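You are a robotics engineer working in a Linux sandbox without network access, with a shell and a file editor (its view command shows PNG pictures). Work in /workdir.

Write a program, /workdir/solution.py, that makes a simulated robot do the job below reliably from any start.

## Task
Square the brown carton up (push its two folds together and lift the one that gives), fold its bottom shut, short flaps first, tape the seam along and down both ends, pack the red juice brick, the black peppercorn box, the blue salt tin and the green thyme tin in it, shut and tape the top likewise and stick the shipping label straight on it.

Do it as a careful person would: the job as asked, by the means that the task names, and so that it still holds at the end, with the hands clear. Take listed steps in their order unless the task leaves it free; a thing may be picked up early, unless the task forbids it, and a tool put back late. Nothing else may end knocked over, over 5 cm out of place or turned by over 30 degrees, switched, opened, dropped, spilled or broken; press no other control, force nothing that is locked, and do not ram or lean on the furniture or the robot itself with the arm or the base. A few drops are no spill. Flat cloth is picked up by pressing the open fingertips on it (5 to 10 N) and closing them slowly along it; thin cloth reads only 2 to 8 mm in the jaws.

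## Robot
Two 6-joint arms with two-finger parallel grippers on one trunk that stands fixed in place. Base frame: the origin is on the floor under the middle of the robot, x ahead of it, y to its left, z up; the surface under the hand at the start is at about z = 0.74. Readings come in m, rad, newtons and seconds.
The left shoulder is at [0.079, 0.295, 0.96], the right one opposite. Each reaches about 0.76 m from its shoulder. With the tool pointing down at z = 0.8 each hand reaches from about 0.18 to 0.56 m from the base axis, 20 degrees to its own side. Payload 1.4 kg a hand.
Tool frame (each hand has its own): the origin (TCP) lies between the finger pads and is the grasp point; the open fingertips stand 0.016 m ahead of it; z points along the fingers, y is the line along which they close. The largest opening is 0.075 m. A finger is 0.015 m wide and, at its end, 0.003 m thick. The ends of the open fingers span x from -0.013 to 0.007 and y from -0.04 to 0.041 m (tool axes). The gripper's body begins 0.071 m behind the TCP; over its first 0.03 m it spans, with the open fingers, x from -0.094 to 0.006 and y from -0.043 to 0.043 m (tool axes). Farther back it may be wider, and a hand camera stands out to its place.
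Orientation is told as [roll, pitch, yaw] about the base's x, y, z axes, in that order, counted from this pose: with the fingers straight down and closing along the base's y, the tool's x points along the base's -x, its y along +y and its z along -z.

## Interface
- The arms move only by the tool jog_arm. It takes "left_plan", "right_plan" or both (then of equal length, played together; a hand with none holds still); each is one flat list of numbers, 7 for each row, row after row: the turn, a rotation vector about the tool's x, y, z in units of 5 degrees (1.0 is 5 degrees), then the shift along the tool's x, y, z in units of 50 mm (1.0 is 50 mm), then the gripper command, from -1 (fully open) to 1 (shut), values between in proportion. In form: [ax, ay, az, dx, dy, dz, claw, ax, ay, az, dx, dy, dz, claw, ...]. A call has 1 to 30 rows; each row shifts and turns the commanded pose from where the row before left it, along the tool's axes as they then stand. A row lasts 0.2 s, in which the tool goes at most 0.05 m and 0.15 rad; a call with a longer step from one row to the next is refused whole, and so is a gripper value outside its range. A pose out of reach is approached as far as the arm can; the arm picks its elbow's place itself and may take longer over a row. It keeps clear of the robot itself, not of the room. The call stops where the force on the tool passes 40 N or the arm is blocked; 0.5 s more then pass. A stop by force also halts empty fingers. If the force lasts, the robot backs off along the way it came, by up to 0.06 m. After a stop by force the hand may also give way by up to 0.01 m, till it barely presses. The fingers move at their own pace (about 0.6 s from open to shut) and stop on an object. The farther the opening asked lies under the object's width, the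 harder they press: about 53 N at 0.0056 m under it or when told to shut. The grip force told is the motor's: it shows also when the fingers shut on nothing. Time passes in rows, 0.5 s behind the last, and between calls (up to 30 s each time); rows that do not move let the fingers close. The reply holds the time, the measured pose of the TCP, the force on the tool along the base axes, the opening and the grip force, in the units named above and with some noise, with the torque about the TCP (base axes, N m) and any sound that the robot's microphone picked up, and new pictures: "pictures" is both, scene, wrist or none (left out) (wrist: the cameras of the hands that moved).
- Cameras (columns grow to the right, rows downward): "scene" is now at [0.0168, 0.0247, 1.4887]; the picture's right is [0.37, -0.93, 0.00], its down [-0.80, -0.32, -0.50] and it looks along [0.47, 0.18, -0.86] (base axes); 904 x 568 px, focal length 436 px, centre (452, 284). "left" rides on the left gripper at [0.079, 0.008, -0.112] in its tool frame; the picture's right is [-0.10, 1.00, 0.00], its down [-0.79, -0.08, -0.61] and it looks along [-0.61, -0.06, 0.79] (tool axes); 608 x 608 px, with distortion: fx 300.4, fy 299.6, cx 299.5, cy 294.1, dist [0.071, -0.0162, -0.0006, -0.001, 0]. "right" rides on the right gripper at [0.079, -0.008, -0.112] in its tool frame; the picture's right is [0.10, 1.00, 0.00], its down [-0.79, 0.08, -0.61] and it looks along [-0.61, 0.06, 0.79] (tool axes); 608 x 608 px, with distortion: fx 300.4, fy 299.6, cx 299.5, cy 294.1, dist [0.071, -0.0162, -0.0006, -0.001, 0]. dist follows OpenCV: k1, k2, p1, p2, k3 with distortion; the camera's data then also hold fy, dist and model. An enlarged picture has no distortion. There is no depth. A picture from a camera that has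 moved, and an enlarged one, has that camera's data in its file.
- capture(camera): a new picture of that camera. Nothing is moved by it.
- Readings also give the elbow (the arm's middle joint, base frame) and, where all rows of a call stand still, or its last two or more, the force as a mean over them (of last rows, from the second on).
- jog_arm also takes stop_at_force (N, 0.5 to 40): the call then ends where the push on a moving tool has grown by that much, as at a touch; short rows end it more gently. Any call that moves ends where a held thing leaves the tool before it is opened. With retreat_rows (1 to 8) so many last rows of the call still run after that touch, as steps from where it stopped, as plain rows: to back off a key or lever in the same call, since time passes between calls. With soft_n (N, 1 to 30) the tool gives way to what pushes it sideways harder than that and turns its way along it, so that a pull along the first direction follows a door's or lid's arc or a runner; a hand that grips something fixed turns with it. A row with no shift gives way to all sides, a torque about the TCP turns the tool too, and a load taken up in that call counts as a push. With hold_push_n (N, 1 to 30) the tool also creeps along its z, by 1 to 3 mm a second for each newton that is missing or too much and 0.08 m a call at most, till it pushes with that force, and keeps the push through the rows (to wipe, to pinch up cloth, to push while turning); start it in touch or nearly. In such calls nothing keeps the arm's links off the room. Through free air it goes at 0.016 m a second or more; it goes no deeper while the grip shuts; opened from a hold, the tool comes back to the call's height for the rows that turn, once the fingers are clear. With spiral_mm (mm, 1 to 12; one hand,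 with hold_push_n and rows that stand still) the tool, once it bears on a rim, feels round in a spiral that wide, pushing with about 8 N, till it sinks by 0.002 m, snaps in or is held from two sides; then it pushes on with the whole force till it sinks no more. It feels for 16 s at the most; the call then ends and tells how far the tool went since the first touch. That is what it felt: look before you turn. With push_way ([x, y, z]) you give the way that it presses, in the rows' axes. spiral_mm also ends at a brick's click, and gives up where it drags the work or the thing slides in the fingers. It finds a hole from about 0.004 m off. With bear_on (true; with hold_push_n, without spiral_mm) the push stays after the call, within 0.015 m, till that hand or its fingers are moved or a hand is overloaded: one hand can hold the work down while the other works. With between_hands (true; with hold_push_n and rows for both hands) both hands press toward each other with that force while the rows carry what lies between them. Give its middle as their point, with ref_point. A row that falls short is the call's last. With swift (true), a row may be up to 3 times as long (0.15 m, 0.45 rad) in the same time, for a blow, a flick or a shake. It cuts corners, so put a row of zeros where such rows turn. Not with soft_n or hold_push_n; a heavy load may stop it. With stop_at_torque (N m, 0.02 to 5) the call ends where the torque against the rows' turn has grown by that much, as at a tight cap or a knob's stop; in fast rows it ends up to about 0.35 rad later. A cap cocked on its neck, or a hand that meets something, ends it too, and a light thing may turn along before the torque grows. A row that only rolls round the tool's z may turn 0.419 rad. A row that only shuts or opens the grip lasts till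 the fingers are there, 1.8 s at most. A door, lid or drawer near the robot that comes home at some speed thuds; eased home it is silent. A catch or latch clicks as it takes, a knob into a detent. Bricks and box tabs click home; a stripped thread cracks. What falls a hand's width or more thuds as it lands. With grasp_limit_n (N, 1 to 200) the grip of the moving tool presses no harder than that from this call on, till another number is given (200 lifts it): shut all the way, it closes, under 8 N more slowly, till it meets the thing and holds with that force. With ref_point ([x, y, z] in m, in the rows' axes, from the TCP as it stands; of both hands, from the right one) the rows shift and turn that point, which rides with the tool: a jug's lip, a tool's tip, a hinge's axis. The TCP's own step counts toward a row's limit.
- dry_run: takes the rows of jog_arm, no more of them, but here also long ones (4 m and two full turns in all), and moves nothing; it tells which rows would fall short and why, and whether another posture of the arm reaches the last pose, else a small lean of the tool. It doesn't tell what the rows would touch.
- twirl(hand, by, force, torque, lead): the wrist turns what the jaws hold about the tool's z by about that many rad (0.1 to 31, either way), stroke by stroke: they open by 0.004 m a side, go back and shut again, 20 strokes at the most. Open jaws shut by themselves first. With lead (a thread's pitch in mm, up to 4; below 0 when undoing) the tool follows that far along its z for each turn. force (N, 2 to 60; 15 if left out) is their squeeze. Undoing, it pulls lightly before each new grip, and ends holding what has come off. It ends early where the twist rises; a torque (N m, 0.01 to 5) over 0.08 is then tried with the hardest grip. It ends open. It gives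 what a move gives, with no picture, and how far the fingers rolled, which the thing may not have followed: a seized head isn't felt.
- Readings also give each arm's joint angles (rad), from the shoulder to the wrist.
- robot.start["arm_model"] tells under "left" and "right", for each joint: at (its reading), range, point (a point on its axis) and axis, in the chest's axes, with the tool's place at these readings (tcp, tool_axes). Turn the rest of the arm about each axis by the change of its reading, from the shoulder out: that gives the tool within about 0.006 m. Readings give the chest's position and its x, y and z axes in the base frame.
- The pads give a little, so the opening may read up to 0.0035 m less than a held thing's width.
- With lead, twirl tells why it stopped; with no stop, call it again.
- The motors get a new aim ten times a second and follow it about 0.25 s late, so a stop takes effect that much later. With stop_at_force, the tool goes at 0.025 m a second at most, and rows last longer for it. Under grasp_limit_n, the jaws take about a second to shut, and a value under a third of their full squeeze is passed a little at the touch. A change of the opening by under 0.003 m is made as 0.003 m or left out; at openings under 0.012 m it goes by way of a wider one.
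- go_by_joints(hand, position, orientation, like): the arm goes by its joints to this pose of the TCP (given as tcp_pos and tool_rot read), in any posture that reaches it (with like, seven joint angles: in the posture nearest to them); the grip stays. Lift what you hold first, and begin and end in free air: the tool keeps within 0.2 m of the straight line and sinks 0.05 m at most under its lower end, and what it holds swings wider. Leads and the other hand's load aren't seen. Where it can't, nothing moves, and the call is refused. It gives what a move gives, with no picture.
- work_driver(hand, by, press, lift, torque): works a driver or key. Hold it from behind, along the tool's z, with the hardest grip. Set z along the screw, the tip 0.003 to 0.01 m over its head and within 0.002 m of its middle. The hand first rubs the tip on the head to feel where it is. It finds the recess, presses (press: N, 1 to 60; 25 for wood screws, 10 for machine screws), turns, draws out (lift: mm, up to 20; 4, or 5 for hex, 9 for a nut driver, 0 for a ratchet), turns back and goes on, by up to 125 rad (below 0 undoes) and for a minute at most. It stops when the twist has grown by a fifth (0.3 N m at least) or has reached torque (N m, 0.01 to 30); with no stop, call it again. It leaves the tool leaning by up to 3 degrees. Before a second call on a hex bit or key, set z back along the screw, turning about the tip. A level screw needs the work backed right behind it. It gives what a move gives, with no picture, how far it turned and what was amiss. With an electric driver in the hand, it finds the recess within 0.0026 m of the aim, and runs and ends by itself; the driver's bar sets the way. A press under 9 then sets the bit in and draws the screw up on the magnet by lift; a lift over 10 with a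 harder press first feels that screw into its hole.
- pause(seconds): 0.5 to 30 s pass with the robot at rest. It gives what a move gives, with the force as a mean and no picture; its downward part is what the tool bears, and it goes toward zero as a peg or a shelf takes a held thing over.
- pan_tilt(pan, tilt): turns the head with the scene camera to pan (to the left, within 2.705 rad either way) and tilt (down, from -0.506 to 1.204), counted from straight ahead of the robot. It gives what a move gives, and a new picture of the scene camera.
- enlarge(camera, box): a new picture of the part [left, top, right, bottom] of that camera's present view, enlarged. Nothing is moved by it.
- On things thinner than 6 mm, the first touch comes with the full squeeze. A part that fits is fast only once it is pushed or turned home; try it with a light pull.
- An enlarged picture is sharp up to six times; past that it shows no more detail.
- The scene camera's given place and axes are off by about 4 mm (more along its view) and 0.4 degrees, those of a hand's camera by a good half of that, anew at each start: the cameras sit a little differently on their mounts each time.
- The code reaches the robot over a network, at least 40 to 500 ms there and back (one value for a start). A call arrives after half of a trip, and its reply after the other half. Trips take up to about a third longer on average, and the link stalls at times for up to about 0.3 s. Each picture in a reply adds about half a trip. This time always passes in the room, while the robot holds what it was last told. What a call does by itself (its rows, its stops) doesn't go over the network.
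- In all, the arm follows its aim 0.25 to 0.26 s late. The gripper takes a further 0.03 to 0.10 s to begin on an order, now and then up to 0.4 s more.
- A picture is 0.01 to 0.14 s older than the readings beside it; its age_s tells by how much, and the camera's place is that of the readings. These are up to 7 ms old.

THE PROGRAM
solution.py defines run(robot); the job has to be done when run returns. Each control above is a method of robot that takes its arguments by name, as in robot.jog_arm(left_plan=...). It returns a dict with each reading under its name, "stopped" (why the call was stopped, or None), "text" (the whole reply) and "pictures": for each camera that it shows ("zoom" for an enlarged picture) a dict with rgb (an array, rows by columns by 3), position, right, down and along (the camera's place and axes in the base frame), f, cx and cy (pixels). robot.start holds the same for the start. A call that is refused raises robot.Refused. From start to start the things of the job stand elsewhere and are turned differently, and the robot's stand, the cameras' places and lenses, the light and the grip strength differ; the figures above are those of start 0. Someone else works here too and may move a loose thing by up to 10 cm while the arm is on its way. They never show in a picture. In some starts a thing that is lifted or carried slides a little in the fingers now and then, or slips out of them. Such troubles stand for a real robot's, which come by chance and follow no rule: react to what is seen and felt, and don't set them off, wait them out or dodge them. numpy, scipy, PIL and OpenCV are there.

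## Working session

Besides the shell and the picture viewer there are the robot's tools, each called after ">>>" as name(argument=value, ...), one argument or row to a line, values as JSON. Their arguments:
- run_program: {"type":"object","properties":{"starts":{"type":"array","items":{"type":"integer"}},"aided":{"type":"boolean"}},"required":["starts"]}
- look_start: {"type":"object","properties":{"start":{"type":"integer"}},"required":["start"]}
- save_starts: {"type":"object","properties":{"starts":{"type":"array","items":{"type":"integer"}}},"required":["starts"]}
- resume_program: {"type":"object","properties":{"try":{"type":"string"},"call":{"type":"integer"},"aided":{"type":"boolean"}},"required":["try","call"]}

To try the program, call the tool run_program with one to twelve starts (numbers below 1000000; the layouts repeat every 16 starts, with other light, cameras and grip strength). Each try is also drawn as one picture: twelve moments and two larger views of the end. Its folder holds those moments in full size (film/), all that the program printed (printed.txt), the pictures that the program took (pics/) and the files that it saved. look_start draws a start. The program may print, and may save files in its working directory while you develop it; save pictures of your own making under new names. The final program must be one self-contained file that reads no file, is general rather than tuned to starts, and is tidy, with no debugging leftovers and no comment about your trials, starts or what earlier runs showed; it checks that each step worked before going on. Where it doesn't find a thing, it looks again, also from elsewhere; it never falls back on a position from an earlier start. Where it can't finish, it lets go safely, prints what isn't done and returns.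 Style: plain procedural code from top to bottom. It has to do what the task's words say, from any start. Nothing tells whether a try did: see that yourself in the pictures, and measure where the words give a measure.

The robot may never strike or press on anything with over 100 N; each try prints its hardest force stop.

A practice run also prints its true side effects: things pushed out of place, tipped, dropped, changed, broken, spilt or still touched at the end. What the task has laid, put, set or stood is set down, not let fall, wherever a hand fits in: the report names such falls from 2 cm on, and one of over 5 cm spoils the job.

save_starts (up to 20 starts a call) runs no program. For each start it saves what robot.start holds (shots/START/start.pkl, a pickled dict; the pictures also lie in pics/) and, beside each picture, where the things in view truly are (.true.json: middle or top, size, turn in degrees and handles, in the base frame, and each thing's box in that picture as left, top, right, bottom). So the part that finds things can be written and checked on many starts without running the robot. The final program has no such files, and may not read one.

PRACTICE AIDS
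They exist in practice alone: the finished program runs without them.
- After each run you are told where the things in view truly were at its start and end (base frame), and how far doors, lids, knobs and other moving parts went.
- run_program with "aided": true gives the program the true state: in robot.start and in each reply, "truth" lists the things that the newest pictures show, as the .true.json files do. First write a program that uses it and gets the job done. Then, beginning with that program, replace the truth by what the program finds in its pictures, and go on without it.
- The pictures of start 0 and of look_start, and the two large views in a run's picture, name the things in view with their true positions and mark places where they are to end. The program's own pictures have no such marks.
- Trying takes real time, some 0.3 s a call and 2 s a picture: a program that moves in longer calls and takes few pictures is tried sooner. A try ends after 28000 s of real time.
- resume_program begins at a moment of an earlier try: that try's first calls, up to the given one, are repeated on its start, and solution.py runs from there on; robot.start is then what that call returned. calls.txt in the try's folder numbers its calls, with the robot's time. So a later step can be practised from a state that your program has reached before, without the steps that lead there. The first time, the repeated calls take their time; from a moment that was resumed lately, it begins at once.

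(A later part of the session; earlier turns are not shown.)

```bash
cd /workdir; cat src/d_square.py
```

```text
# ---- measuring the carton; its frame K is in its middle, with x toward the left wall and z toward the top
def carton_state(): return S['K'], S['skew'], S['flaps']
def set_carton(K, skew, flaps):
    S.update(K=K, skew=skew, flaps=np.array(flaps, float)); S['things']['carton'] = panels(*carton_state())
def stages(states):
    """The carton's boards, each with a frame for every one of these states."""
    return [(np.array([b[0] for b in same]), same[0][1]) for same in zip(*[panels(*state) for state in states])]
def resting(K, skew, flaps):
    """The carton's frame, moved up or down till its lowest corner is on the table."""
    return shifted(K, (TABLE - min(at(T, CORNERS * half)[:, 2].min() for T, half in panels(K, skew, flaps))) * Z)
def sheet():
    """The frame of the lying carton's front wall."""
    K = S['K']
    return place(*at(K, V(np.cos(S['skew']), -np.sin(S['skew']), 0) * WIDTH / 2)[:2], heading(K[:3, 2]))
def fit_carton(pic, K, skew, flaps, give_skew, give_flaps, reaches=(48, 32, 16, 8, 5)):
    """The carton's state near this one that best fits the picture, and the share of its outline that does."""
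    def state(x):
        a, T = skew + x[3], slid(K, x)
        if abs(K[2, 1]) > 0.7: T[2, 3] = TABLE + BOARD + np.sin(a) * WIDTH / 2
        return T, a, flaps + x[4:].reshape(2, 4)
    give_skew = 0.01 if S['taped'].any() else give_skew
    spread = np.r_[0.02, 0.02, 10 * D, give_skew * D, np.where(S['taped'][:, None], 0.01, give_flaps * np.ones((2, 4))).ravel() * D]
    fits = [fit_outline([pic], 'brown', lambda x: solids(panels(*state(x))), V(0, 0, 0, s * give_skew * D, *[0] * 8), spread, reaches, part=0.6) for s in (0, -1, 1)[:1 + 2 * (give_skew > 2)]]
    x, share = max(fits, key=lambda f: f[1]); x[4:] *= (spread[4:] > 3.5 * D) | (np.abs(x[4:]) > 6 * D)
    return state(x), share
RIM = np.array([(x, 1, 0, 1, 0, 0) for x in np.linspace(-0.9, 0.9, 20)] + [(x, y, 0, 0, 1, 0) for x in (-1, 1) for y in np.linspace(-0.5, 0.9, 7)])
def rim_shows(pic, boards, k):
    """How well the free rim of one board lies on steps in brightness, where the other boards don't hide it."""
    T, half = boards[k]; P = at(T, RIM[:, :3] * half); uv = pixel(pic, P); normal = unit(pixel(pic, P + 0.001 * RIM[:, 3:] @ T[:3, :3].T) - uv)[:, ::-1] * (1, -1)
    rays = P[:, None] + unit(pic['T'][:3, 3] - P)[:, None] * np.arange(0.005, 0.2, 0.004)[:, None]
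    free = np.min([box_gap(b, rays).min(1) for b in boards[:k] + boards[k + 1:]], 0) > 0.0005
    (_, one, clear), (_, two, _) = [edges(pic, tone(pic, 'bright'), uv, way * normal, 8) for way in (1, -1)]
    return np.mean(free * clear * (np.minimum(np.maximum(one, two) / 0.3, 1) - 0.4))
def short_flaps(pic, K, skew, flaps):
    """The flaps with the upper short ones put right, as these hardly show in the outline: the near one by its rim, and folded ones by the long flaps on them."""
    end = upper_end(K); near = ends(K)[0]; long = flaps[end, [0, 2]].max() / D
    angle = max(V(-56, -50, -44, -4, 0, 4, 40, 46, 52) * D, key=lambda a: rim_shows(pic, panels(K, skew, turned(flaps, end, {near: a})), 4 + 4 * end + near))
    if long < 20 and abs(angle - flaps[end, near]) > 25 * D: flaps = turned(flaps, end, {near: angle})
    return turned(flaps, end, {i: np.interp(long, (4, 8, 30, 45, 90), (48, 62, 82, 87, 90)) * D for i in (1, 3) if flaps[end, i] > 25 * D})
def carton_picture(K, half):
    """A close-up of the carton, with what else looks brown hidden: the floor, the walls, the tape roll and the red brick."""
    pic = close_up(K[:3, 3], half); behind = solids([(S['at']['table'] @ offset(0, -0.2, 0), TOP[1] + 0.2 * Y), S['things']['leaflet'][0]])
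    pic['hidden'] |= 1 - paint(pic, behind) | paint(pic, [body for name in ('gun', 'red juice brick') for body in solids(S['things'].get(name, [])[:1])])
    return pic
def carton_shows(guesses, skew, flaps):
    """Fit the carton's place, its skew and its flaps to a close-up, these within about so many degrees of one of the guesses; gives whether it fits."""
    pic = carton_picture(S['K'], 0.22)
    fits = [fit_carton(pic, *guess, skew, flaps) for guess in guesses]; state, share = fits[np.argmax([f[1] - 0.01 * k for k, f in enumerate(fits)])]
    P('  shares', np.round([f[1] for f in fits], 2))  # dev
    wide = carton_picture(S['K'], 0.4) if share < 0.7 else None
    for K, *shape in guesses if share < 0.7 else []:
        bodies = solids(panels(np.eye(4), *shape))
        K = max((refine([wide], 'brown', bodies, slid(K, x), 0.035) for x in itertools.product(V(0, -0.07, 0.07), V(0, -0.07, 0.07), V(0, -25, 25) * D)), key=lambda f: f[1])[0]
        pic = carton_picture(K, 0.22); state, share = max((state, share), fit_carton(pic, K, *shape, skew, flaps), key=lambda f: f[1])
    for i in (0, 2, 1, 3) * 2:
        K, a, f = state; end = int(K[2, 2] > 0.7)
        if share > 0.74 or S['taped'][end]: break
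        fits = [fit_carton(pic, K, a, turned(f, end, {i: angle * D}), 1, 4, (10, 5)) for angle in range(-60, 91 if i % 2 else 46, 15)]
        state, share = max([(state, share), *[fit for fit in fits if fit[1] > share + 0.02]], key=lambda fit: fit[1] + 0.3 * rim_shows(pic, panels(*fit[0]), 4 + 4 * end + i))
    if share > 0.55: set_carton(*state[:2], short_flaps(pic, *state) if abs(state[0][2, 2]) > 0.7 else state[2])
    report('measured %.2f' % share, pic)  # dev
    return share > 0.55
def measure(skew=1, flaps=1):
    """Look at the carton, also with the head turned if need be, and then at the loose things."""
    park(); guesses = [carton_state()] + S.pop('before', [])
    for turn in (0, 0.35, -0.35):
        if turn: turn_head(heading(S['K'][:3, 3]) + turn, 1.1)
        if carton_shows(guesses, skew + 10 * abs(turn), flaps + 20 * abs(turn)): break
    else: raise Failed('the carton cannot be made out')
    if turn: turn_head(S['pan'])
    watch()
    return True
def let_go():
    """Take the force off the empty hands, open them a little, and draw them back the way that has most room."""
    hands = [hand for hand in HANDS if S['held'][hand] is None]
    for hand in S['adrift']: attempt(settle, hand, joints(hand))
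    for hand in hands: attempt(play, {hand: [joints(hand)]}, 0.1, {hand: max(S['width'][hand], min(opening(hand) + 0.012, 0.075))}, grasp_limit_n=200)
    for hand in hands:
        T = pose(hand)
        if gap(hand, joints(hand), skip=['arm']) > 0.04: continue
        options = ways(lambda back, up: [shifted(T, d * unit(up * Z - back * T[:3, 2])) for d in (0.03, 0.06)], (1, 0.3), (0, 0.5, 1))
        way, rating = pick(hand, np.eye(4), options, 0.005)
        if rating > -100: attempt(go, hand, *way)
    for hand in HANDS:
        if S['taken'][hand]: attempt(put_back, hand)
def attempt(step, *arguments, **named):
    """Do a step; gives what kept it from its end, if anything did."""
    try: step(*arguments, **named)
    except Failed as error:
        P('TROUBLE', error)  # dev
        return str(error)
def persist(step, done, tries=3, strict=False):
    """Do a step till the check after it holds."""
    for _ in range(tries):
        P('STEP', step.__name__, S['n'], round(S['last']['t']))  # dev
        before = carton_state(); trouble = attempt(step); S['before'] = [before]; S.pop('least', None)
        if trouble: let_go()
        good = done(); S.pop('before', None)
        if good and not (trouble and strict): return
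    raise Failed(trouble or 'the check after it failed')
def best(*rated):
    """The ways among these that all can be gone."""
    if min(r[1] for r in rated) < S.pop('least', -0.7): raise Failed('the hands cannot reach that')
    return rated
# ---- squaring the carton up
def sheet_room(C):
    """The room round the flat carton in this frame, which has to stay on the table."""
    return min(clearance([(C @ SHEET[0], SHEET[1])]), inside(at(C, SHEET[0][:3, 3])) - 0.05)
def sheet_path(C, goal):
    """Frames on the flat carton's way to a goal: straight, or with its turn made at a spot that has room for it."""
    a, b = C @ SHEET[0], goal @ SHEET[0]; need = min(sheet_room(C), 0.012) - 0.002
    def path(spot):
        stops = [a, b] if spot is None else [a, frame(a[:3, :3], spot), frame(b[:3, :3], spot), b]
        count = lambda u, v: int(max(norm(u[:3, 3] - v[:3, 3]) / 0.02, norm(logm(u[:3, :3].T @ v[:3, :3])) / 0.1)) + 2
        return [C] + [between(u, v, t) @ inv(SHEET[0]) for u, v in zip(stops, stops[1:]) for t in np.linspace(0, 1, count(u, v))[1:]]
    spots = spread_over(a, V(0.24, 0.24), 0.03); prices = norm(spots - a[:3, 3]) + norm(spots - b[:3, 3])
    spot, rating = search(lambda p: (1 + (sheet_room(T) - need) / 0.01 for T in path(p)[::-1]), [None, *spots], np.r_[0, prices])
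    return path(spot), rating
def dragging_ways(path):
    """For each hand, the best way for its open fingertips to ride on the flat carton through these frames."""
    frames = np.array([path[0], *path, path[-1]]); heights = [0.05] + [0.011] * len(path) + [0.05]; other = None
    spots = [V(x, y, 0) for x in (-0.09, 0, 0.09) for y in (0.065, -0.03, -0.12, -0.21)]; left = lambda p: at(path[len(path) // 2], p)[1]
    for hand in ('right', 'left'):
        spots = sorted(spots, key=left, reverse=hand == 'left'); turn = -heading(frames[len(path) // 2][:3, 0]) / D
        options = ways(lambda p, lean, toward: [tool(lean, turn + toward, 180, *p[:2], z) for z in heights], spots[:6], (0, 14), (40,) if hand == 'right' else (-40,))
        W, rating = pick(hand, frames, options, 0.015, width=0.05, touch=['table'], skip=['carton'] + ['arm'] * (other is None), other=other)
        other = ik(hand, W[::2])[0]
        yield W, rating
def drag(path):
    """Drag the flat carton along this path under both hands' fingertips, as far as they can follow it."""
    count, rating = search(lambda n: (r for _, r in dragging_ways(path[:n])), range(len(path), 1, -1), np.linspace(0, 1, len(path) - 1))
    riders = {hand: W for hand, (W, rating) in zip(('right', 'left'), best(*dragging_ways(path[:count])))}
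    for hand, W in riders.items(): travel(hand, W[0], 0.05)
    for hand, W in riders.items(): servo(hand, shifted(W[1], 0.012 * Z))
    play({hand: bear(hand, W[1], -6 * Z) for hand, W in riders.items()}, 0.05)
    play({hand: bear(hand, W[2:-1], -6 * Z + 2.5 * unit(np.diff(W[1:-1, :3, 3], axis=0) + 1e-6)) for hand, W in riders.items()}, 0.05)
    loc(path[count - 1], 'dragged')  # dev
    play({hand: bear(hand, W[-2:]) for hand, W in riders.items()}, 0.08)
    set_carton(lying(path[count - 1], S['skew']), S['skew'], S['flaps'])
def pinch(half, side, slant, along, flip):
    """A pose in a flap's frame with the jaws near its corner, slanted from along the hinge toward the hinge."""
    z = V(-side * np.cos(slant * D), -np.sin(slant * D), 0)
    return frame(axes(z, np.cross(z, Z) * flip), V(side * (half - 0.018 - along), FLAP / 2 - 0.018, 0) + 0.012 * z)
def feel_flap(hand):
    if not 0.001 < opening(hand) < 0.006: raise Failed('the flap is not in the hand')
def grab_flap(hand): jaws(hand, 0); feel_flap(hand)
def turned(flaps, end, angles):
    flaps = flaps.copy()
    for i, a in angles.items(): flaps[end, i] = a
    return flaps
def raised(C, skew, angle=88):
    """The lying carton's state with these degrees of skew, and the back bottom flap raised by so many."""
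    return lying(C, skew * D), skew * D, turned(S['flaps'], 0, {2: -angle * D})
def back_flap(*state): return panels(*raised(*state))[6][0]
def flap_edge(angle): return V(0.003 - HEIGHT / 2 - FLAP * np.cos(angle * D), -0.2, 0.006 + FLAP * np.sin(angle * D))
def from_below(R, p): return frame(R, p + np.sign(R[2, 1]) * R[:, 1] * 0.02)
def opening_ways(C):
    """The right hand's way under the back flap and over with it, and the left hand's onto the back wall, onto the front flap, and to the left fold."""
    flaps = [back_flap(np.eye(4), *state) for state in ((2, 42), (2, 65), (2,), (30,), (60,), (85,), (105,), (120,), (135,), (88, 45))]
    def way(flip, toward, slant, lean):
        R = aim_axes(lean * D, toward * D, (toward + 90 * flip) * D); grip = pinch(0, -1, slant, 0.032, flip) @ offset(0, 0, -0.002)
        return [from_below(R, p) for p in (V(-0.145, -0.2, 0.04), V(-0.145, -0.2, 0), flap_edge(42))] + [F @ grip for F in flaps] + [flaps[-1] @ grip @ offset(0, 0, -0.045)]
    W, rating = pick('right', C, ways(way, (1, -1), (0, 12, -12, 24), (90, 78, 102, 66, 114, 126), (48, 54)), 0.015, width=0.04, touch=['table'], skip=['arm', 'carton']); Q = ik('right', W)[0]
    yield W, rating
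    presses = ways(lambda y, lean, toward, camera: [tool(lean, toward, camera, -0.015, y, z) for z in (0.05, 0.011)], (-0.1, -0.085, -0.07), (12, 20, 26), (-60, -30, -90), (180, 135, -135, 90, -90))
    yield pick('left', C, presses, 0.02, width=0.04, touch=['table'], skip=['carton'], other=[*Q[:4], ik('right', shifted(W[2], C[:3, :3] @ V(0.02, 0.005, 0.02)))[0]])
    pins = ways(lambda x, y, lean, toward, camera: [tool(lean, toward, camera, x, y, 0.004) @ offset(0, 0, -back) for back in (0.09, 0, 0, 0, 0, 0, 0, 0.09)], (-0.098, -0.108), (-0.07, -0.064), (48, 54, 42), (0, -12, -24, 12), (90, -90))
    yield pick('left', C, pins, 0.008, width=0, touch=['table', 'carton'], other=Q[5:10], carton=stages([raised(C, skew) for skew in (2, 2, 15, 30, 45, 75, 102, 58)]))
    stops = ways(lambda lean, toward, camera, x: [tool(lean, toward, camera, x, 0.114 + y, z) for y, z in ((0.03, 0.07), (0, 0), (0.05, 0.08))], (45, 50, 40), (-90, -75, -60, -45), (-90, -120, 180), (-0.03, 0, -0.06))
    yield pick('left', C, stops, 0.008, width=0, touch=['table', 'carton'], other=Q[7:10], carton=stages([raised(C, skew) for skew in (58, 102, 102)]))
def opening_rating(C):
    yield min(sheet_room(C), inside(at(C, [(-0.14, -0.2, 0), (-0.11, -0.07, 0), (-0.06, 0.115, 0)]))) / 0.015
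    yield from (clearance(panels(*raised(C, skew))) / 0.015 for skew in (135, 90))
    yield from (r for _, r in opening_ways(C))
def opening_spots():
    """The frames that the flat carton may be opened in, and their prices."""
    C = sheet(); spots = [C] + [place(*p) for p in itertools.product(np.arange(0.42, 0.57, 0.02), np.arange(-0.13, 0.13, 0.025), np.arange(-32, 33, 8) * D)]
    return spots, np.array([0] + [0.3 + 0.5 * norm((T - C)[:3, 3]) + 0.1 * norm(T[:3, 0] - C[:3, 0]) + 2 * abs(T[0, 3] - 0.485) for T in spots[1:]])
def flap_is_up(): return S['flaps'][0, 2] < -30 * D
def place_sheet():
    """Bring the lying carton to where both hands can work on it."""
    goal, rating = make_room(opening_rating, *opening_spots())
    P('  opening spot', np.round(goal[:2, 3], 3), round(heading(goal[:3, 0]) / D), round(rating, 2))  # dev
    for moves in range(4):
        if min(opening_rating(sheet())) > min(rating, 0.8) - 0.3 - 0.2 * moves: return
        if S['skew'] > 12 * D or flap_is_up(): move_carton(lying(goal, S['skew']), 0)
        else: drag(sheet_path(sheet(), goal)[0])
        measure()
def raise_flap(C, above, low, grip, up, down):
    """Hold the flat carton down, lift the back flap by its edge, and pinch it; gives the frame in which the carton then lies."""
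    travel('left', up, 0.04); servo('left', shifted(down, 0.012 * Z)); push('left', down, -14 * Z); anchor = tip('left')
    def slip(): return (tip('left') - anchor) * V(1, 1, 0)
    def spot(*p): return from_below(low[:3, :3], at(C, *p) + slip())
    travel('right', above, 0.04); servo('right', shifted(low, 0.012 * Z)); push('right', low, -3 * Z, 0.04); floor = tip('right')[2] - low[2, 3]
    go('right', shifted(low, 0.012 * Z))
    for x in (-0.14, -0.13, -0.12):
        servo('right', spot(x, -0.2, floor + 0.003), speed=0.03, limit=5)
        loc(C, 'slide %.4f' % floor)  # dev
    flat = S['flaps'][0, 2] > -6 * D; push('right', pose('right'), 3.5 * flat * C[:3, 0] - 1.5 * Z)
    error = (C[:3, :3].T @ (tip('right') - spot(flap_edge(0))[:3, 3]) + V(0.003, 0, 0.003)) * V(flat, 0, 1)
    loc(C, 'edge'); P('  error', np.round(error, 4))  # dev
    for angle in (8, 18, 30, 42, 30):
        servo('right', spot(flap_edge(angle) + error + min(angle, 18) * 0.0002 * X), limit=10)
        loc(C, 'flap')  # dev
    moved = slip() + C[:3, 0] * error[0]; servo('right', shifted(grip, moved), limit=6); grab_flap('right')
    C = shifted(C, moved); set_carton(*raised(C, 2, 42)); lift_off('left', shifted(down, slip()))
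    return C
def lead(C, grip, skew, force, way):
    """Take the pinched back wall to this skew with this force, and with more of it along this way while it lags."""
    T = back_flap(C, skew) @ grip; A = C[:3, :3]
    for more in (0, 2, 4, 6, 8):
        push('right', T, A @ (force + more * way), 0.08); feel_flap('right')
        loc(C, 'lead %d %d' % (skew, more))  # dev
        if dot(T[:3, 3] - tip('right'), A @ along_arc(skew)) < 0.01: return
    raise Failed('the walls do not give')
def along_arc(skew): return V(0, np.sin(skew * D), np.cos(skew * D))
def lift_wall(C, grip, skew, near, pin):
    """Pin the front flap on the table, and lift the back wall, so that the walls part; gives the frame in which the carton then lies."""
    travel('left', near, 0); go('left', shifted(pin, 0.012 * Z)); servo('left', shifted(pin, 0.008 * Z), limit=5); push('left', pin, -16 * Z); anchor = tip('left')
    loc(C, 'pinned')  # dev
    for angle in [a for a in (15, 30, 45, 60, 75, 90, 102) if a > skew]:
        play({'left': bear('left', pin, -16 * Z - 4 * np.sin(angle * D) * C[:3, 1]), 'right': bear('right', back_flap(C, angle - 8) @ grip, 4 * C[:3, :3] @ along_arc(angle))}, 0.08)
        lead(shifted(C, (tip('left') - anchor) * V(1, 1, 0)), grip, angle, 5 * along_arc(angle), along_arc(angle))
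    moved = (tip('left') - anchor) * V(1, 1, 0); C = shifted(C, moved); pin = shifted(pin, moved)
    play({'left': bear('left', [pin] * 3, -14 * Z), 'right': bear('right', [back_flap(C, angle) @ grip for angle in (88, 73, 58)])}, 0.08); set_carton(*raised(C, 58))
    loc(C, 'back')  # dev
    push('left', pin, 0 * Z); go('left', shifted(pin, 0.01 * Z), shifted(near, moved))
    return C
def push_folds(C, grip, above, stop, away):
    """Push the upper fold toward the lower one, against the left hand, and press it on over so far that the walls spring back to square."""
    A = C[:3, :3]; travel('left', above, 0); servo('left', shifted(stop, 0.015 * Z)); push('left', stop, A @ V(0, -1, -5)); C = shifted(C, 0.006 * A[:, 1])
    for angle, force in ((72, 4), (88, 6), (102, 8)):
        way = unit(0.085 * Y - (back_flap(np.eye(4), angle) @ grip)[:3, 3] * V(0, 1, 1)); push('left', stop, A @ V(0, -0.5 * force, -5)); lead(C, grip, angle, force * way, way)
    play({'left': bear('left', stop, -A[:, 1]), 'right': bear('right', back_flap(C, 106) @ grip, A @ V(0, 2.2, -12))}, 0.08); go('left', shifted(stop, A @ V(0, 0.015, 0.015)), away)
    set_carton(*raised(C, 106)); park('left')
    for angle in (116, 126): lead(C, grip, angle, V(0, 1, -9), -Z)
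    attempt(lead, C, grip, 133, V(0, 1, -9), -Z); feel_flap('right'); call('pause', seconds=25)
    play({'right': bear('right', [back_flap(C, angle) @ grip for angle in (126, 109, 92)], np.outer((-5, -3, -2), Z))}, 0.08)
    push('right', [back_flap(C, 90, angle) @ grip for angle in (66, 45)], -2 * Z); jaws('right', 0.03); go('right', back_flap(C, 90, 45) @ grip @ offset(0, 0, -0.045))
    set_carton(*raised(C, 92, 45))
def open_carton():
    """Pinch the back flap and turn it upright; lift the back wall by it, and push the two folds together."""
    place_sheet(); C = start = sheet(); skew = S['skew'] / D; W, presses, pins, stops = [way for way, _ in best(*opening_ways(C))]; grip = inv(back_flap(C, 2, 42)) @ W[3]
    if flap_is_up():
        T = back_flap(C, skew, 42) @ grip; pinch_flap('right', T @ offset(0, 0, -0.045), T, 0.055)
    else: C = raise_flap(C, *W[:2], W[3], *presses); travel('left', shifted(pins[0], 0.1 * C[:3, 1] + 0.05 * Z), 0)
    loc(C, 'pinched')  # dev
    for angle in (58, 74, 88):
        T = back_flap(C, skew, angle) @ grip; push('right', T, -6 * Z, point=at(inv(T), at(C, 0, -0.2 + WIDTH * (1 - np.cos(skew * D)), 0)))
        loc(C, 'turn')  # dev
    feel_flap('right'); C = shifted(C, (tip('right') - T[:3, 3]) * V(1, 1, 0)); set_carton(*raised(C, skew))
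    if skew < 50: C = lift_wall(C, grip, skew, *(C @ inv(start) @ pins[:2]))
    push_folds(C, grip, *(C @ inv(start) @ stops))
def squared():
    """Whether the carton is about square, whichever state a try has left it in."""
    guesses = [raised(sheet(), *state) for state in ((90, 45), (55, 45), (25, 45), (2, 45), (2, 20), (2, 0))]; set_carton(*min(guesses, key=lambda guess: abs(guess[1] - S['skew']))); S['before'] = guesses
    return measure(10, some_flaps(0, [2], 10)) and 81 * D < S['skew'] < 103 * D
def some_flaps(end, which, degrees): return turned(np.ones((2, 4)), end, {i: degrees if i in which else 3 for i in range(4)})
def square_up():
    measure(); persist(open_carton, squared, 4)
```

```bash
cd /workdir; cat src/g_tape.py src/j_run.py src/e_gun.py
```

```text
# ---- taping
END = LENGTH / 2 + BOARD
def seam(K):
    """The frame on the middle of the upper seam: x along it toward the robot, z up."""
    return frame(rz(heading(-np.sign(K[0, 0]) * K[:3, 0])), K[:3, 3] + (HEIGHT / 2 + BOARD) * Z)
def gun_pose(p, tilt):
    """The hand's pose in the seam's frame, with the gun's roller at this place and its handle tilted forward."""
    R = ry(tilt * D) @ np.column_stack([-Z, -X, Y])
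    return frame(R, p - R @ ROLLER) @ (S['grip'] if S['held']['right'] is not None else GRIPS[0])
def roller(H): return at(inv(H) @ pose('right') @ inv(S['grip']), ROLLER)
def press_roller(H, p, tilt, force, hold):
    """Bring the roller to this place with this force, while the left hand holds the carton against it; gives the force still wanting."""
    F = H[:3, :3] @ force; point = at(inv(S['grip']), ROLLER); aims = {'right': bear('right', H @ gun_pose(p, tilt), F, point)}
    if hold is not None: aims['left'] = bear('left', hold, -0.8 * F * V(1, 1, 0) - 16 * Z)
    r = play(aims, 0.05)
    P('  roller', np.round(roller(H), 3), np.round(p, 3), round(tilt), np.round(force, 1), np.round(H[:3, :3].T @ felt('right', point), 1), 'L', np.round(at(inv(H), tip('left')), 3), re.findall('heard.*', r['text'])); show()  # dev
def wanting(H, error):
    """The force that moves the roller by this much."""
    J = H[:3, :3].T @ jacobian('right', joints('right'), at(inv(S['grip']), ROLLER))[:3]
    return np.linalg.solve(J / STIFF @ J.T, error)
def roll(H, into, step, goal, tilt, hold):
    """Roll along a face of the carton in steps, keeping to the seam's line, till the roller has come as far as goal."""
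    start = roller(H); way = unit(step); force = 6 * into + V(0.7, 0, 2) * way; free = 1 - np.abs(into)
    for _ in range(30):
        left = goal - dot(roller(H), way)
        if left < 0.003 or 'snap' in S['heard']: return
        p = roller(H) * V(1, 0, 1) + way * min(left, norm(step)); press_roller(H, p, tilt(p), force, hold)
        if dot(roller(H) - start, into) > 0.02: raise Failed('the roller has run off the carton')
        force = 6 * into + free * np.clip(force + V(0.6, 0.4, 0.6) * wanting(H, free * (p - roller(H))), V(-3, -2, -5), V(3, 2, 5))
    raise Failed('the roller is stuck')
def hover(H, p, tilt, hold, near):
    """Bring the roller to this place through the air."""
    force = 0 * Z
    for _ in range(5):
        press_roller(H, p, tilt, force, hold)
        if (np.abs(p - roller(H)) < near).all(): return force
        force = force + 0.8 * wanting(H, p - roller(H))
    return force
def taping_ways(K, flaps):
    """The right hand's way with the gun, and the left hand's holds on the near end and on the far end of the seam."""
    H = seam(K); carton = panels(K, S['skew'], turned(flaps, upper_end(K), dict.fromkeys(range(4), 90 * D))); held = S['held']['right']; r = END + 0.012
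    way = [gun_pose(V(x, 0, z), tilt) for x, z, tilt in ((-r - 0.035, -0.047, 3), (-r, 0.022, 3), (0.06 - r, 0.012, 3), (0, 0.012, 20), (r, 0.012, 52), (r, -0.055, 52), (r, -0.055, 25), (r + 0.03, 0.045, 25))]
    if held is None: carry('right', inv(GRIPS[0]), GUN_BALLS)
    rated = [pick('right', H, ways(lambda: way), 0.012, width=0.022, skip=['carton', 'arm'])]; Q = ik('right', H @ np.array(way))[0]
    for other, rise, places, sides, towards in ((Q[:3], 0.07, (0.07, 0.08, 0.06), [0], [180]), (Q[4:7], 0.035, (-0.04, -0.07, -0.01, 0.02), (0, -0.018, -0.036), range(60, 241, 30))):
        options = ways(lambda x, y, lean, toward, camera: [tool(lean, toward, camera, x, y, z) for z in (rise, 0)], places, sides, (20, 12), towards, (180, 0))
        rated.append(pick('left', H, options, 0.015, width=0.06, touch=['carton'], other=other, carton=carton))
    S['held']['right'] = held
    return rated
def hold_long_flaps(H, hold):
    """Catch both long flaps with the left hand's open fingers, and press them shut."""
    K = S['K']; end = upper_end(K); first = np.clip(S['flaps'][end, [0, 2]].min(), 35 * D, 70 * D)
    on_both = lambda angle, width, more=0: shifted(hold, ((WIDTH - width) / 2 / np.tan(angle) + more) * Z)
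    travel('left', on_both(first, 0.075, 0.035), 0.075); servo('left', on_both(first, 0.075, 0.022))
    for a, width, force in ((first, 0.075, 2), ((first + 70 * D) / 2, 0.064, 6), (72 * D, 0.05, 10), (90 * D, 0.044, 16)):
        push('left', on_both(a, width), -force * Z, widths={'left': width})
        loc(H, round(a / D))  # dev
    if at(inv(H), tip('left'))[2] > 0.008: raise Failed('the long flaps do not shut')
    set_carton(K, S['skew'], turned(S['flaps'], end, dict.fromkeys(range(4), 90 * D)))
def lift_off(hand, T, away=0.05 * Z): push(hand, T, 0 * Z, 0.1); go(hand, shifted(T, away))
def tape():
    """Roll the gun up the far wall, along the seam and down the near wall, and cut the tape."""
    H = seam(S['K']); A = H[:3, :3]; _, ((_, hold), _), ((above, far_hold), _) = best(*taping_ways(S['K'], S['flaps']))
    hold_long_flaps(H, hold); p = V(-END - 0.012, 0, -0.047); upright = lambda p: 3; S['heard'] = ''
    travel('right', H @ gun_pose(p - 0.035 * X, 3), speed=0.15); servo('right', H @ gun_pose(p - 0.012 * X, 3))
    press_roller(H, p, 3, 6 * X, hold); roll(H, X, 0.008 * Z, -0.014, upright, hold); far = roller(H)[0]; near = far + 2 * END + 0.022
    press_roller(H, roller(H), 3, 0.5 * X + 1.5 * Z, hold); hover(H, V(far, 0, 0.022), 3, hold, V(0.02, 0.02, 0.005))
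    force = hover(H, V(far + 0.022, 0, 0.02), 3, hold, V(0.005, 0.006, 0.01)); press_roller(H, V(far + 0.022, 0, 0.011), 3, force * X - 6 * Z, hold)
    if roller(H)[2] < -0.003: raise Failed('the roller has missed the top')
    roll(H, -Z, 0.014 * X, far + 0.06, upright, hold); press_roller(H, roller(H), 3, -8 * Z, None); lift_off('left', hold, A @ V(0.02, 0, 0.06)); park('left')
    roll(H, -Z, 0.014 * X, near - 0.028, lambda p: np.interp(p[0], (-0.04, END - 0.02), (3, 52)), None); top = roller(H)[2]
    if 'snap' in S['heard']: raise Failed('the tape has torn')
    hold = far_hold; travel('left', above, 0.05); go('left', hold); push('left', hold, -16 * Z)
    hover(H, V(near, 0, top), 52, hold, V(0.004, 0.01, 0.01)); hover(H, V(near, 0, top - 0.026), 52, hold, V(0.008, 0.005, 0.005))
    press_roller(H, V(near - 0.004, 0, top - 0.026), 52, -6 * X, hold); roll(H, -X, -0.009 * Z, 0.063 - top, lambda p: 52, hold); p = roller(H)
    P(S['heard'])  # dev
    whole = p[2] < top - 0.045 and S['heard'].count('rip') >= 8
    for tilt in (52, 44, 36, 29, 22):
        if tilt < 52: press_roller(H, p, tilt, -4 * X, hold)
        if 'snap' in S['heard']: break
    S['whole'] = whole; press_roller(H, p + 0.03 * X, tilt, 0 * X, hold); lift_off('left', hold, (above - hold)[:3, 3]); attempt(park, 'left'); go('right', H @ gun_pose(p + V(0.03, 0, 0.1), tilt))
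    if not whole: raise Failed('the tape has not run from end to end')
def tape_seam():
    """Take the gun from its place, tape the upper seam, and put the gun back."""
    end = upper_end(S['K']); S['whole'] = False
    def run_tape():
        shut_long_flaps(); best(*taping_ways(S['K'], S['flaps'])); locate('gun')
        if gun_reach(GRIPS[0], S['at']['gun']) < 0.6: move_gun(gun_spot(lambda: [clearance(S['things']['carton']) / 0.1], -2))
        take_gun(GRIPS[0]); tape(); park('left'); put_back('right')
    work(run_tape, lambda: measure(1, long_flaps(end, 8)) and S['whole'] and S['flaps'][end, [0, 2]].min() > 78 * D)
    S['taped'][end] = True; set_carton(S['K'], 90 * D, turned(S['flaps'], end, dict.fromkeys(range(4), 90 * D)))
# ---- the job
def work_rating(K):
    """How well the upper end can be folded and taped with the carton in this frame."""
    end = upper_end(K); left, right = sides(K, (0, 2)); flaps = turned(S['flaps'], end, {left: -47 * D})
    creased = turned(flaps, end, {1: 48 * D, 3: 48 * D}); locked = turned(flaps, end, {1: 86 * D, 3: 86 * D, left: 44 * D})
    if end: yield clearance(panels(K, S['skew'], turned(flaps, end, {left: -85 * D}))) / 0.05
    yield from (way[1] for way in taping_ways(K, locked))
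    yield from (way[1] + 0.3 for way in [*[crease_way('right', K, flaps, i) for i in (1, 3)], *locking_ways(K, creased), *long_flap_ways(K, locked, right)])
def stand(end):
    """Stand the carton where the hands can work on it, with this end up."""
    spots = np.array(list(itertools.product(V(0.405, 0.42, 0.435) + 0.015 * end, np.arange(-0.085 + 0.04 * end, 0.06, 0.02), (160, 155, 165) + (-20, -25, -15) * end)))
    prices = 3 * norm(spots[:, :2] - V(0.42 + 0.015 * end, -0.045)) + np.abs(spots[:, 2] % 180 - 160) / 150
    def rate(K):
        yield carton_path(S['K'], K)[1]
        yield from work_rating(K)
        yield max(way[1] for way in carry_ways(K, end)) + 0.1
    S['spot'] = make_room(rate, [standing(x, y, turn * D, end) for x, y, turn in spots], prices)[0]; bring(S['spot'])
def turn_over():
    persist(tip_over, lambda: measure(1, 6) and abs(S['K'][2, 2]) < 0.7)
    mark('tipped')  # dev
    stand(1)
STEPS = [('finding the things', survey), ('making room', lambda: (clear_items(), clear_gun())), ('squaring the carton up', square_up), ('standing it bottom up', lambda: stand(0)),
         ('folding the bottom', shut_end), ('taping the bottom', tape_seam), ('turning the carton over', turn_over), ('packing', pack), ('folding the top', shut_end), ('taping the top', tape_seam),
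         ('sticking the label on', stick_label), ('putting the gun back', lambda: move_gun(S['home']['gun']))]
def run(robot):
    begin(robot)
    first = restore()  # dev
    for k, (name, step) in enumerate(STEPS):
        if k < first or k > LAST: continue  # dev
        S['step'] = k; P('BEGIN', name, S['n'], round(S['last']['t']))  # dev
        trouble = attempt(step)
        if trouble:
            let_go(); attempt(park); print('Stopped, as %s. Not done: %s.' % (trouble, ', '.join(name for name, _ in STEPS[k:])))
            P('FAILED', name, trouble)  # dev
            return
        S['step'] = k + 1; mark('s%d' % (k + 1))  # dev
    P('DONE')  # dev
# ---- taking things, and the tape gun; its frame has x from the handle toward the roller, and z up where it lies
ROLLER, WEIGHT = V(0.1415, -0.0505, 0), V(0.02, -0.005, 0)
GUN_BALLS = np.array([(*(V(0.0345, 0.0075) + 0.027 * level(a * D)[:2]), 0, 0.035) for a in range(0, 360, 60)] + [(*ROLLER[:2], z, 0.013) for z in (-0.018, 0, 0.018)]
                     + [(0.128, -0.028, z, 0.007) for z in (-0.02, 0, 0.02)] + [(0.1, -0.025, -0.022, 0.012)] + [(x, -0.017, 0, 0.018) for x in (-0.14, -0.11, -0.08, -0.05)])
def take(hand, name, grip, width, size, force):
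    """Bring the open hand over a thing, make sure with its camera that the thing is there, and grip it where it is so thick."""
    travel(hand, shifted(S['at'][name] @ grip, 0.08 * Z), width)
    if not check(name, [look(hand)], 0.012, 0.35): raise Failed('the %s is not where it was' % name)
    T = S['at'][name] @ grip; servo(hand, shifted(T, 0.04 * Z)); go(hand, T, speed=0.06); servo(hand, T, limit=5)
    if tip(hand)[2] - T[2, 3] > 0.006: raise Failed('the hand does not get down on the %s' % name)
    jaws(hand, 0, grasp_limit_n=force)
    if abs(opening(hand) - size) > 0.007: raise Failed('the %s is not in the hand' % name)
    S['taken'][hand] = name, S['at'].pop(name), T; del S['things'][name]
    return T
def release(hand, width):
    S['load'][hand] = S['held'][hand] = S['taken'][hand] = None; jaws(hand, width, grasp_limit_n=200)
def put_back(hand):
    """Set what the hand holds down where it was taken; if it has slipped out, it will have to be searched for."""
    name, G, T = S['taken'][hand]; width = opening(hand)
    if width > 0.008: travel(hand, shifted(T, 0.08 * Z), speed=0.15); go(hand, shifted(T, 0.015 * Z)); servo(hand, shifted(T, 0.004 * Z), limit=5); S['load'][hand] = None; go(hand, T, speed=0.05)
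    release(hand, min(width + 0.024, 0.075)); set_thing(name, G)
    if width > 0.008: go(hand, shifted(T, 0.08 * Z))
# The hand's poses in the gun's frame; in the first, which is for taping, the camera is on the roller's side.
GRIPS = [tool(lean, 0, camera, x, -0.017, 0) @ offset(0, 0, 0.018) for lean, camera, x in ((15, 0, -0.05), (15, 180, -0.06), (0, 180, -0.068), (28, 180, -0.055))]
def gun_reach(grip, *frames):
    options = ways(lambda: [shifted(grip, z * Z) for z in (0.08, 0)])
    return min(pick('right', G, options, 0.015, width=0.045, touch=['table'], skip=['gun', 'arm'])[1] for G in frames)
def take_gun(grip):
    S['grip'] = grip; T = take('right', 'gun', grip, 0.055, 0.021, 200)
    carry('right', inv(grip), GUN_BALLS); S['load']['right'] = 3.8 * Z, at(inv(grip), WEIGHT)
    go('right', shifted(T, 0.08 * Z))
    gun('lifted')  # dev
def move_gun(G):
    """Lay the gun into this frame."""
    def carry_gun():
        take_gun(search(lambda grip: [gun_reach(grip, S['at']['gun'], G)], GRIPS, np.arange(4) * 0.02)[0])
        S['taken']['right'] = 'gun', G, G @ S['grip']; put_back('right')
    def there():
        park(); locate('gun')
        return norm((S['at']['gun'] - G)[:3, 3]) < 0.02 and norm((S['at']['gun'] - G)[:3, 0]) < 0.15
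    if not np.allclose(G, S['at']['gun']): persist(carry_gun, there)
def gun_spot(ratings, otherwise):
    """The best frame for the gun that leaves the work these ratings; one from which it can't be taken for taping is rated otherwise."""
    now = S['at']['gun']
    def rate(G):
        set_thing('gun', G); yield 1 if G is now else clearance(S['things']['gun'], 'gun') / 0.015
        yield max(gun_reach(GRIPS[0], G), otherwise)
        yield max(gun_reach(grip, now, G) for grip in GRIPS)
        yield max(gun_reach(grip, S['home']['gun'], G) for grip in GRIPS)
        yield from ratings()
    points = spread_over(S['at']['table'] @ offset(0, -0.15, 0.029), V(0.305, 0.28), 0.025)
    spots = [frame(rz(turn * D + heading(p - BASE['right'])), p) @ offset(*-WEIGHT) for p in points if norm(p - BASE['right']) < 0.62 for turn in range(-110, 111, 15)]
    G, rating = search(rate, [now] + spots, [0] + [0.25 - 0.5 * min(norm(at(T, GUN_BALLS[:, :3]) - V(0.43, -0.05, TABLE)).min(), 0.4) for T in spots]); set_thing('gun', now)
    P('  gun spot', np.round(G[:2, 3], 3), round(heading(G[:3, 0]) / D), round(rating, 2), 'ready', round(gun_reach(GRIPS[0], G), 1))  # dev
    return G
def clear_gun():
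    """Lay the gun where it is out of the way while the carton is opened."""
    things = dict(S['things']); del S['things']['gun']; goal, rating, in_the_way = plan_room(opening_rating, *opening_spots())
    for name in in_the_way: del S['things'][name]
    P('  opening', np.round(goal[:2, 3], 3), round(heading(goal[:3, 0]) / D), round(rating, 2), in_the_way)  # dev
    def ratings():
        yield from (r + 1 - rating for r in opening_rating(goal))
        yield sheet_path(sheet(), goal)[1]
    G = gun_spot(ratings, 0.6); S['things'] = things; move_gun(G)
def gun(tag):  # dev
    g=truth().get('red tape gun');G=pose('right')@inv(S['grip']);E=inv(G)
    P('   gun',tag,'off',(np.round(at(E,g['centre'])*1e3),round(g['yaw']-heading(G[:3,0])/D),g['tilt']) if g else None,'F',np.round(felt('right',at(inv(S['grip']),ROLLER)),1),'o',opening('right'))
```

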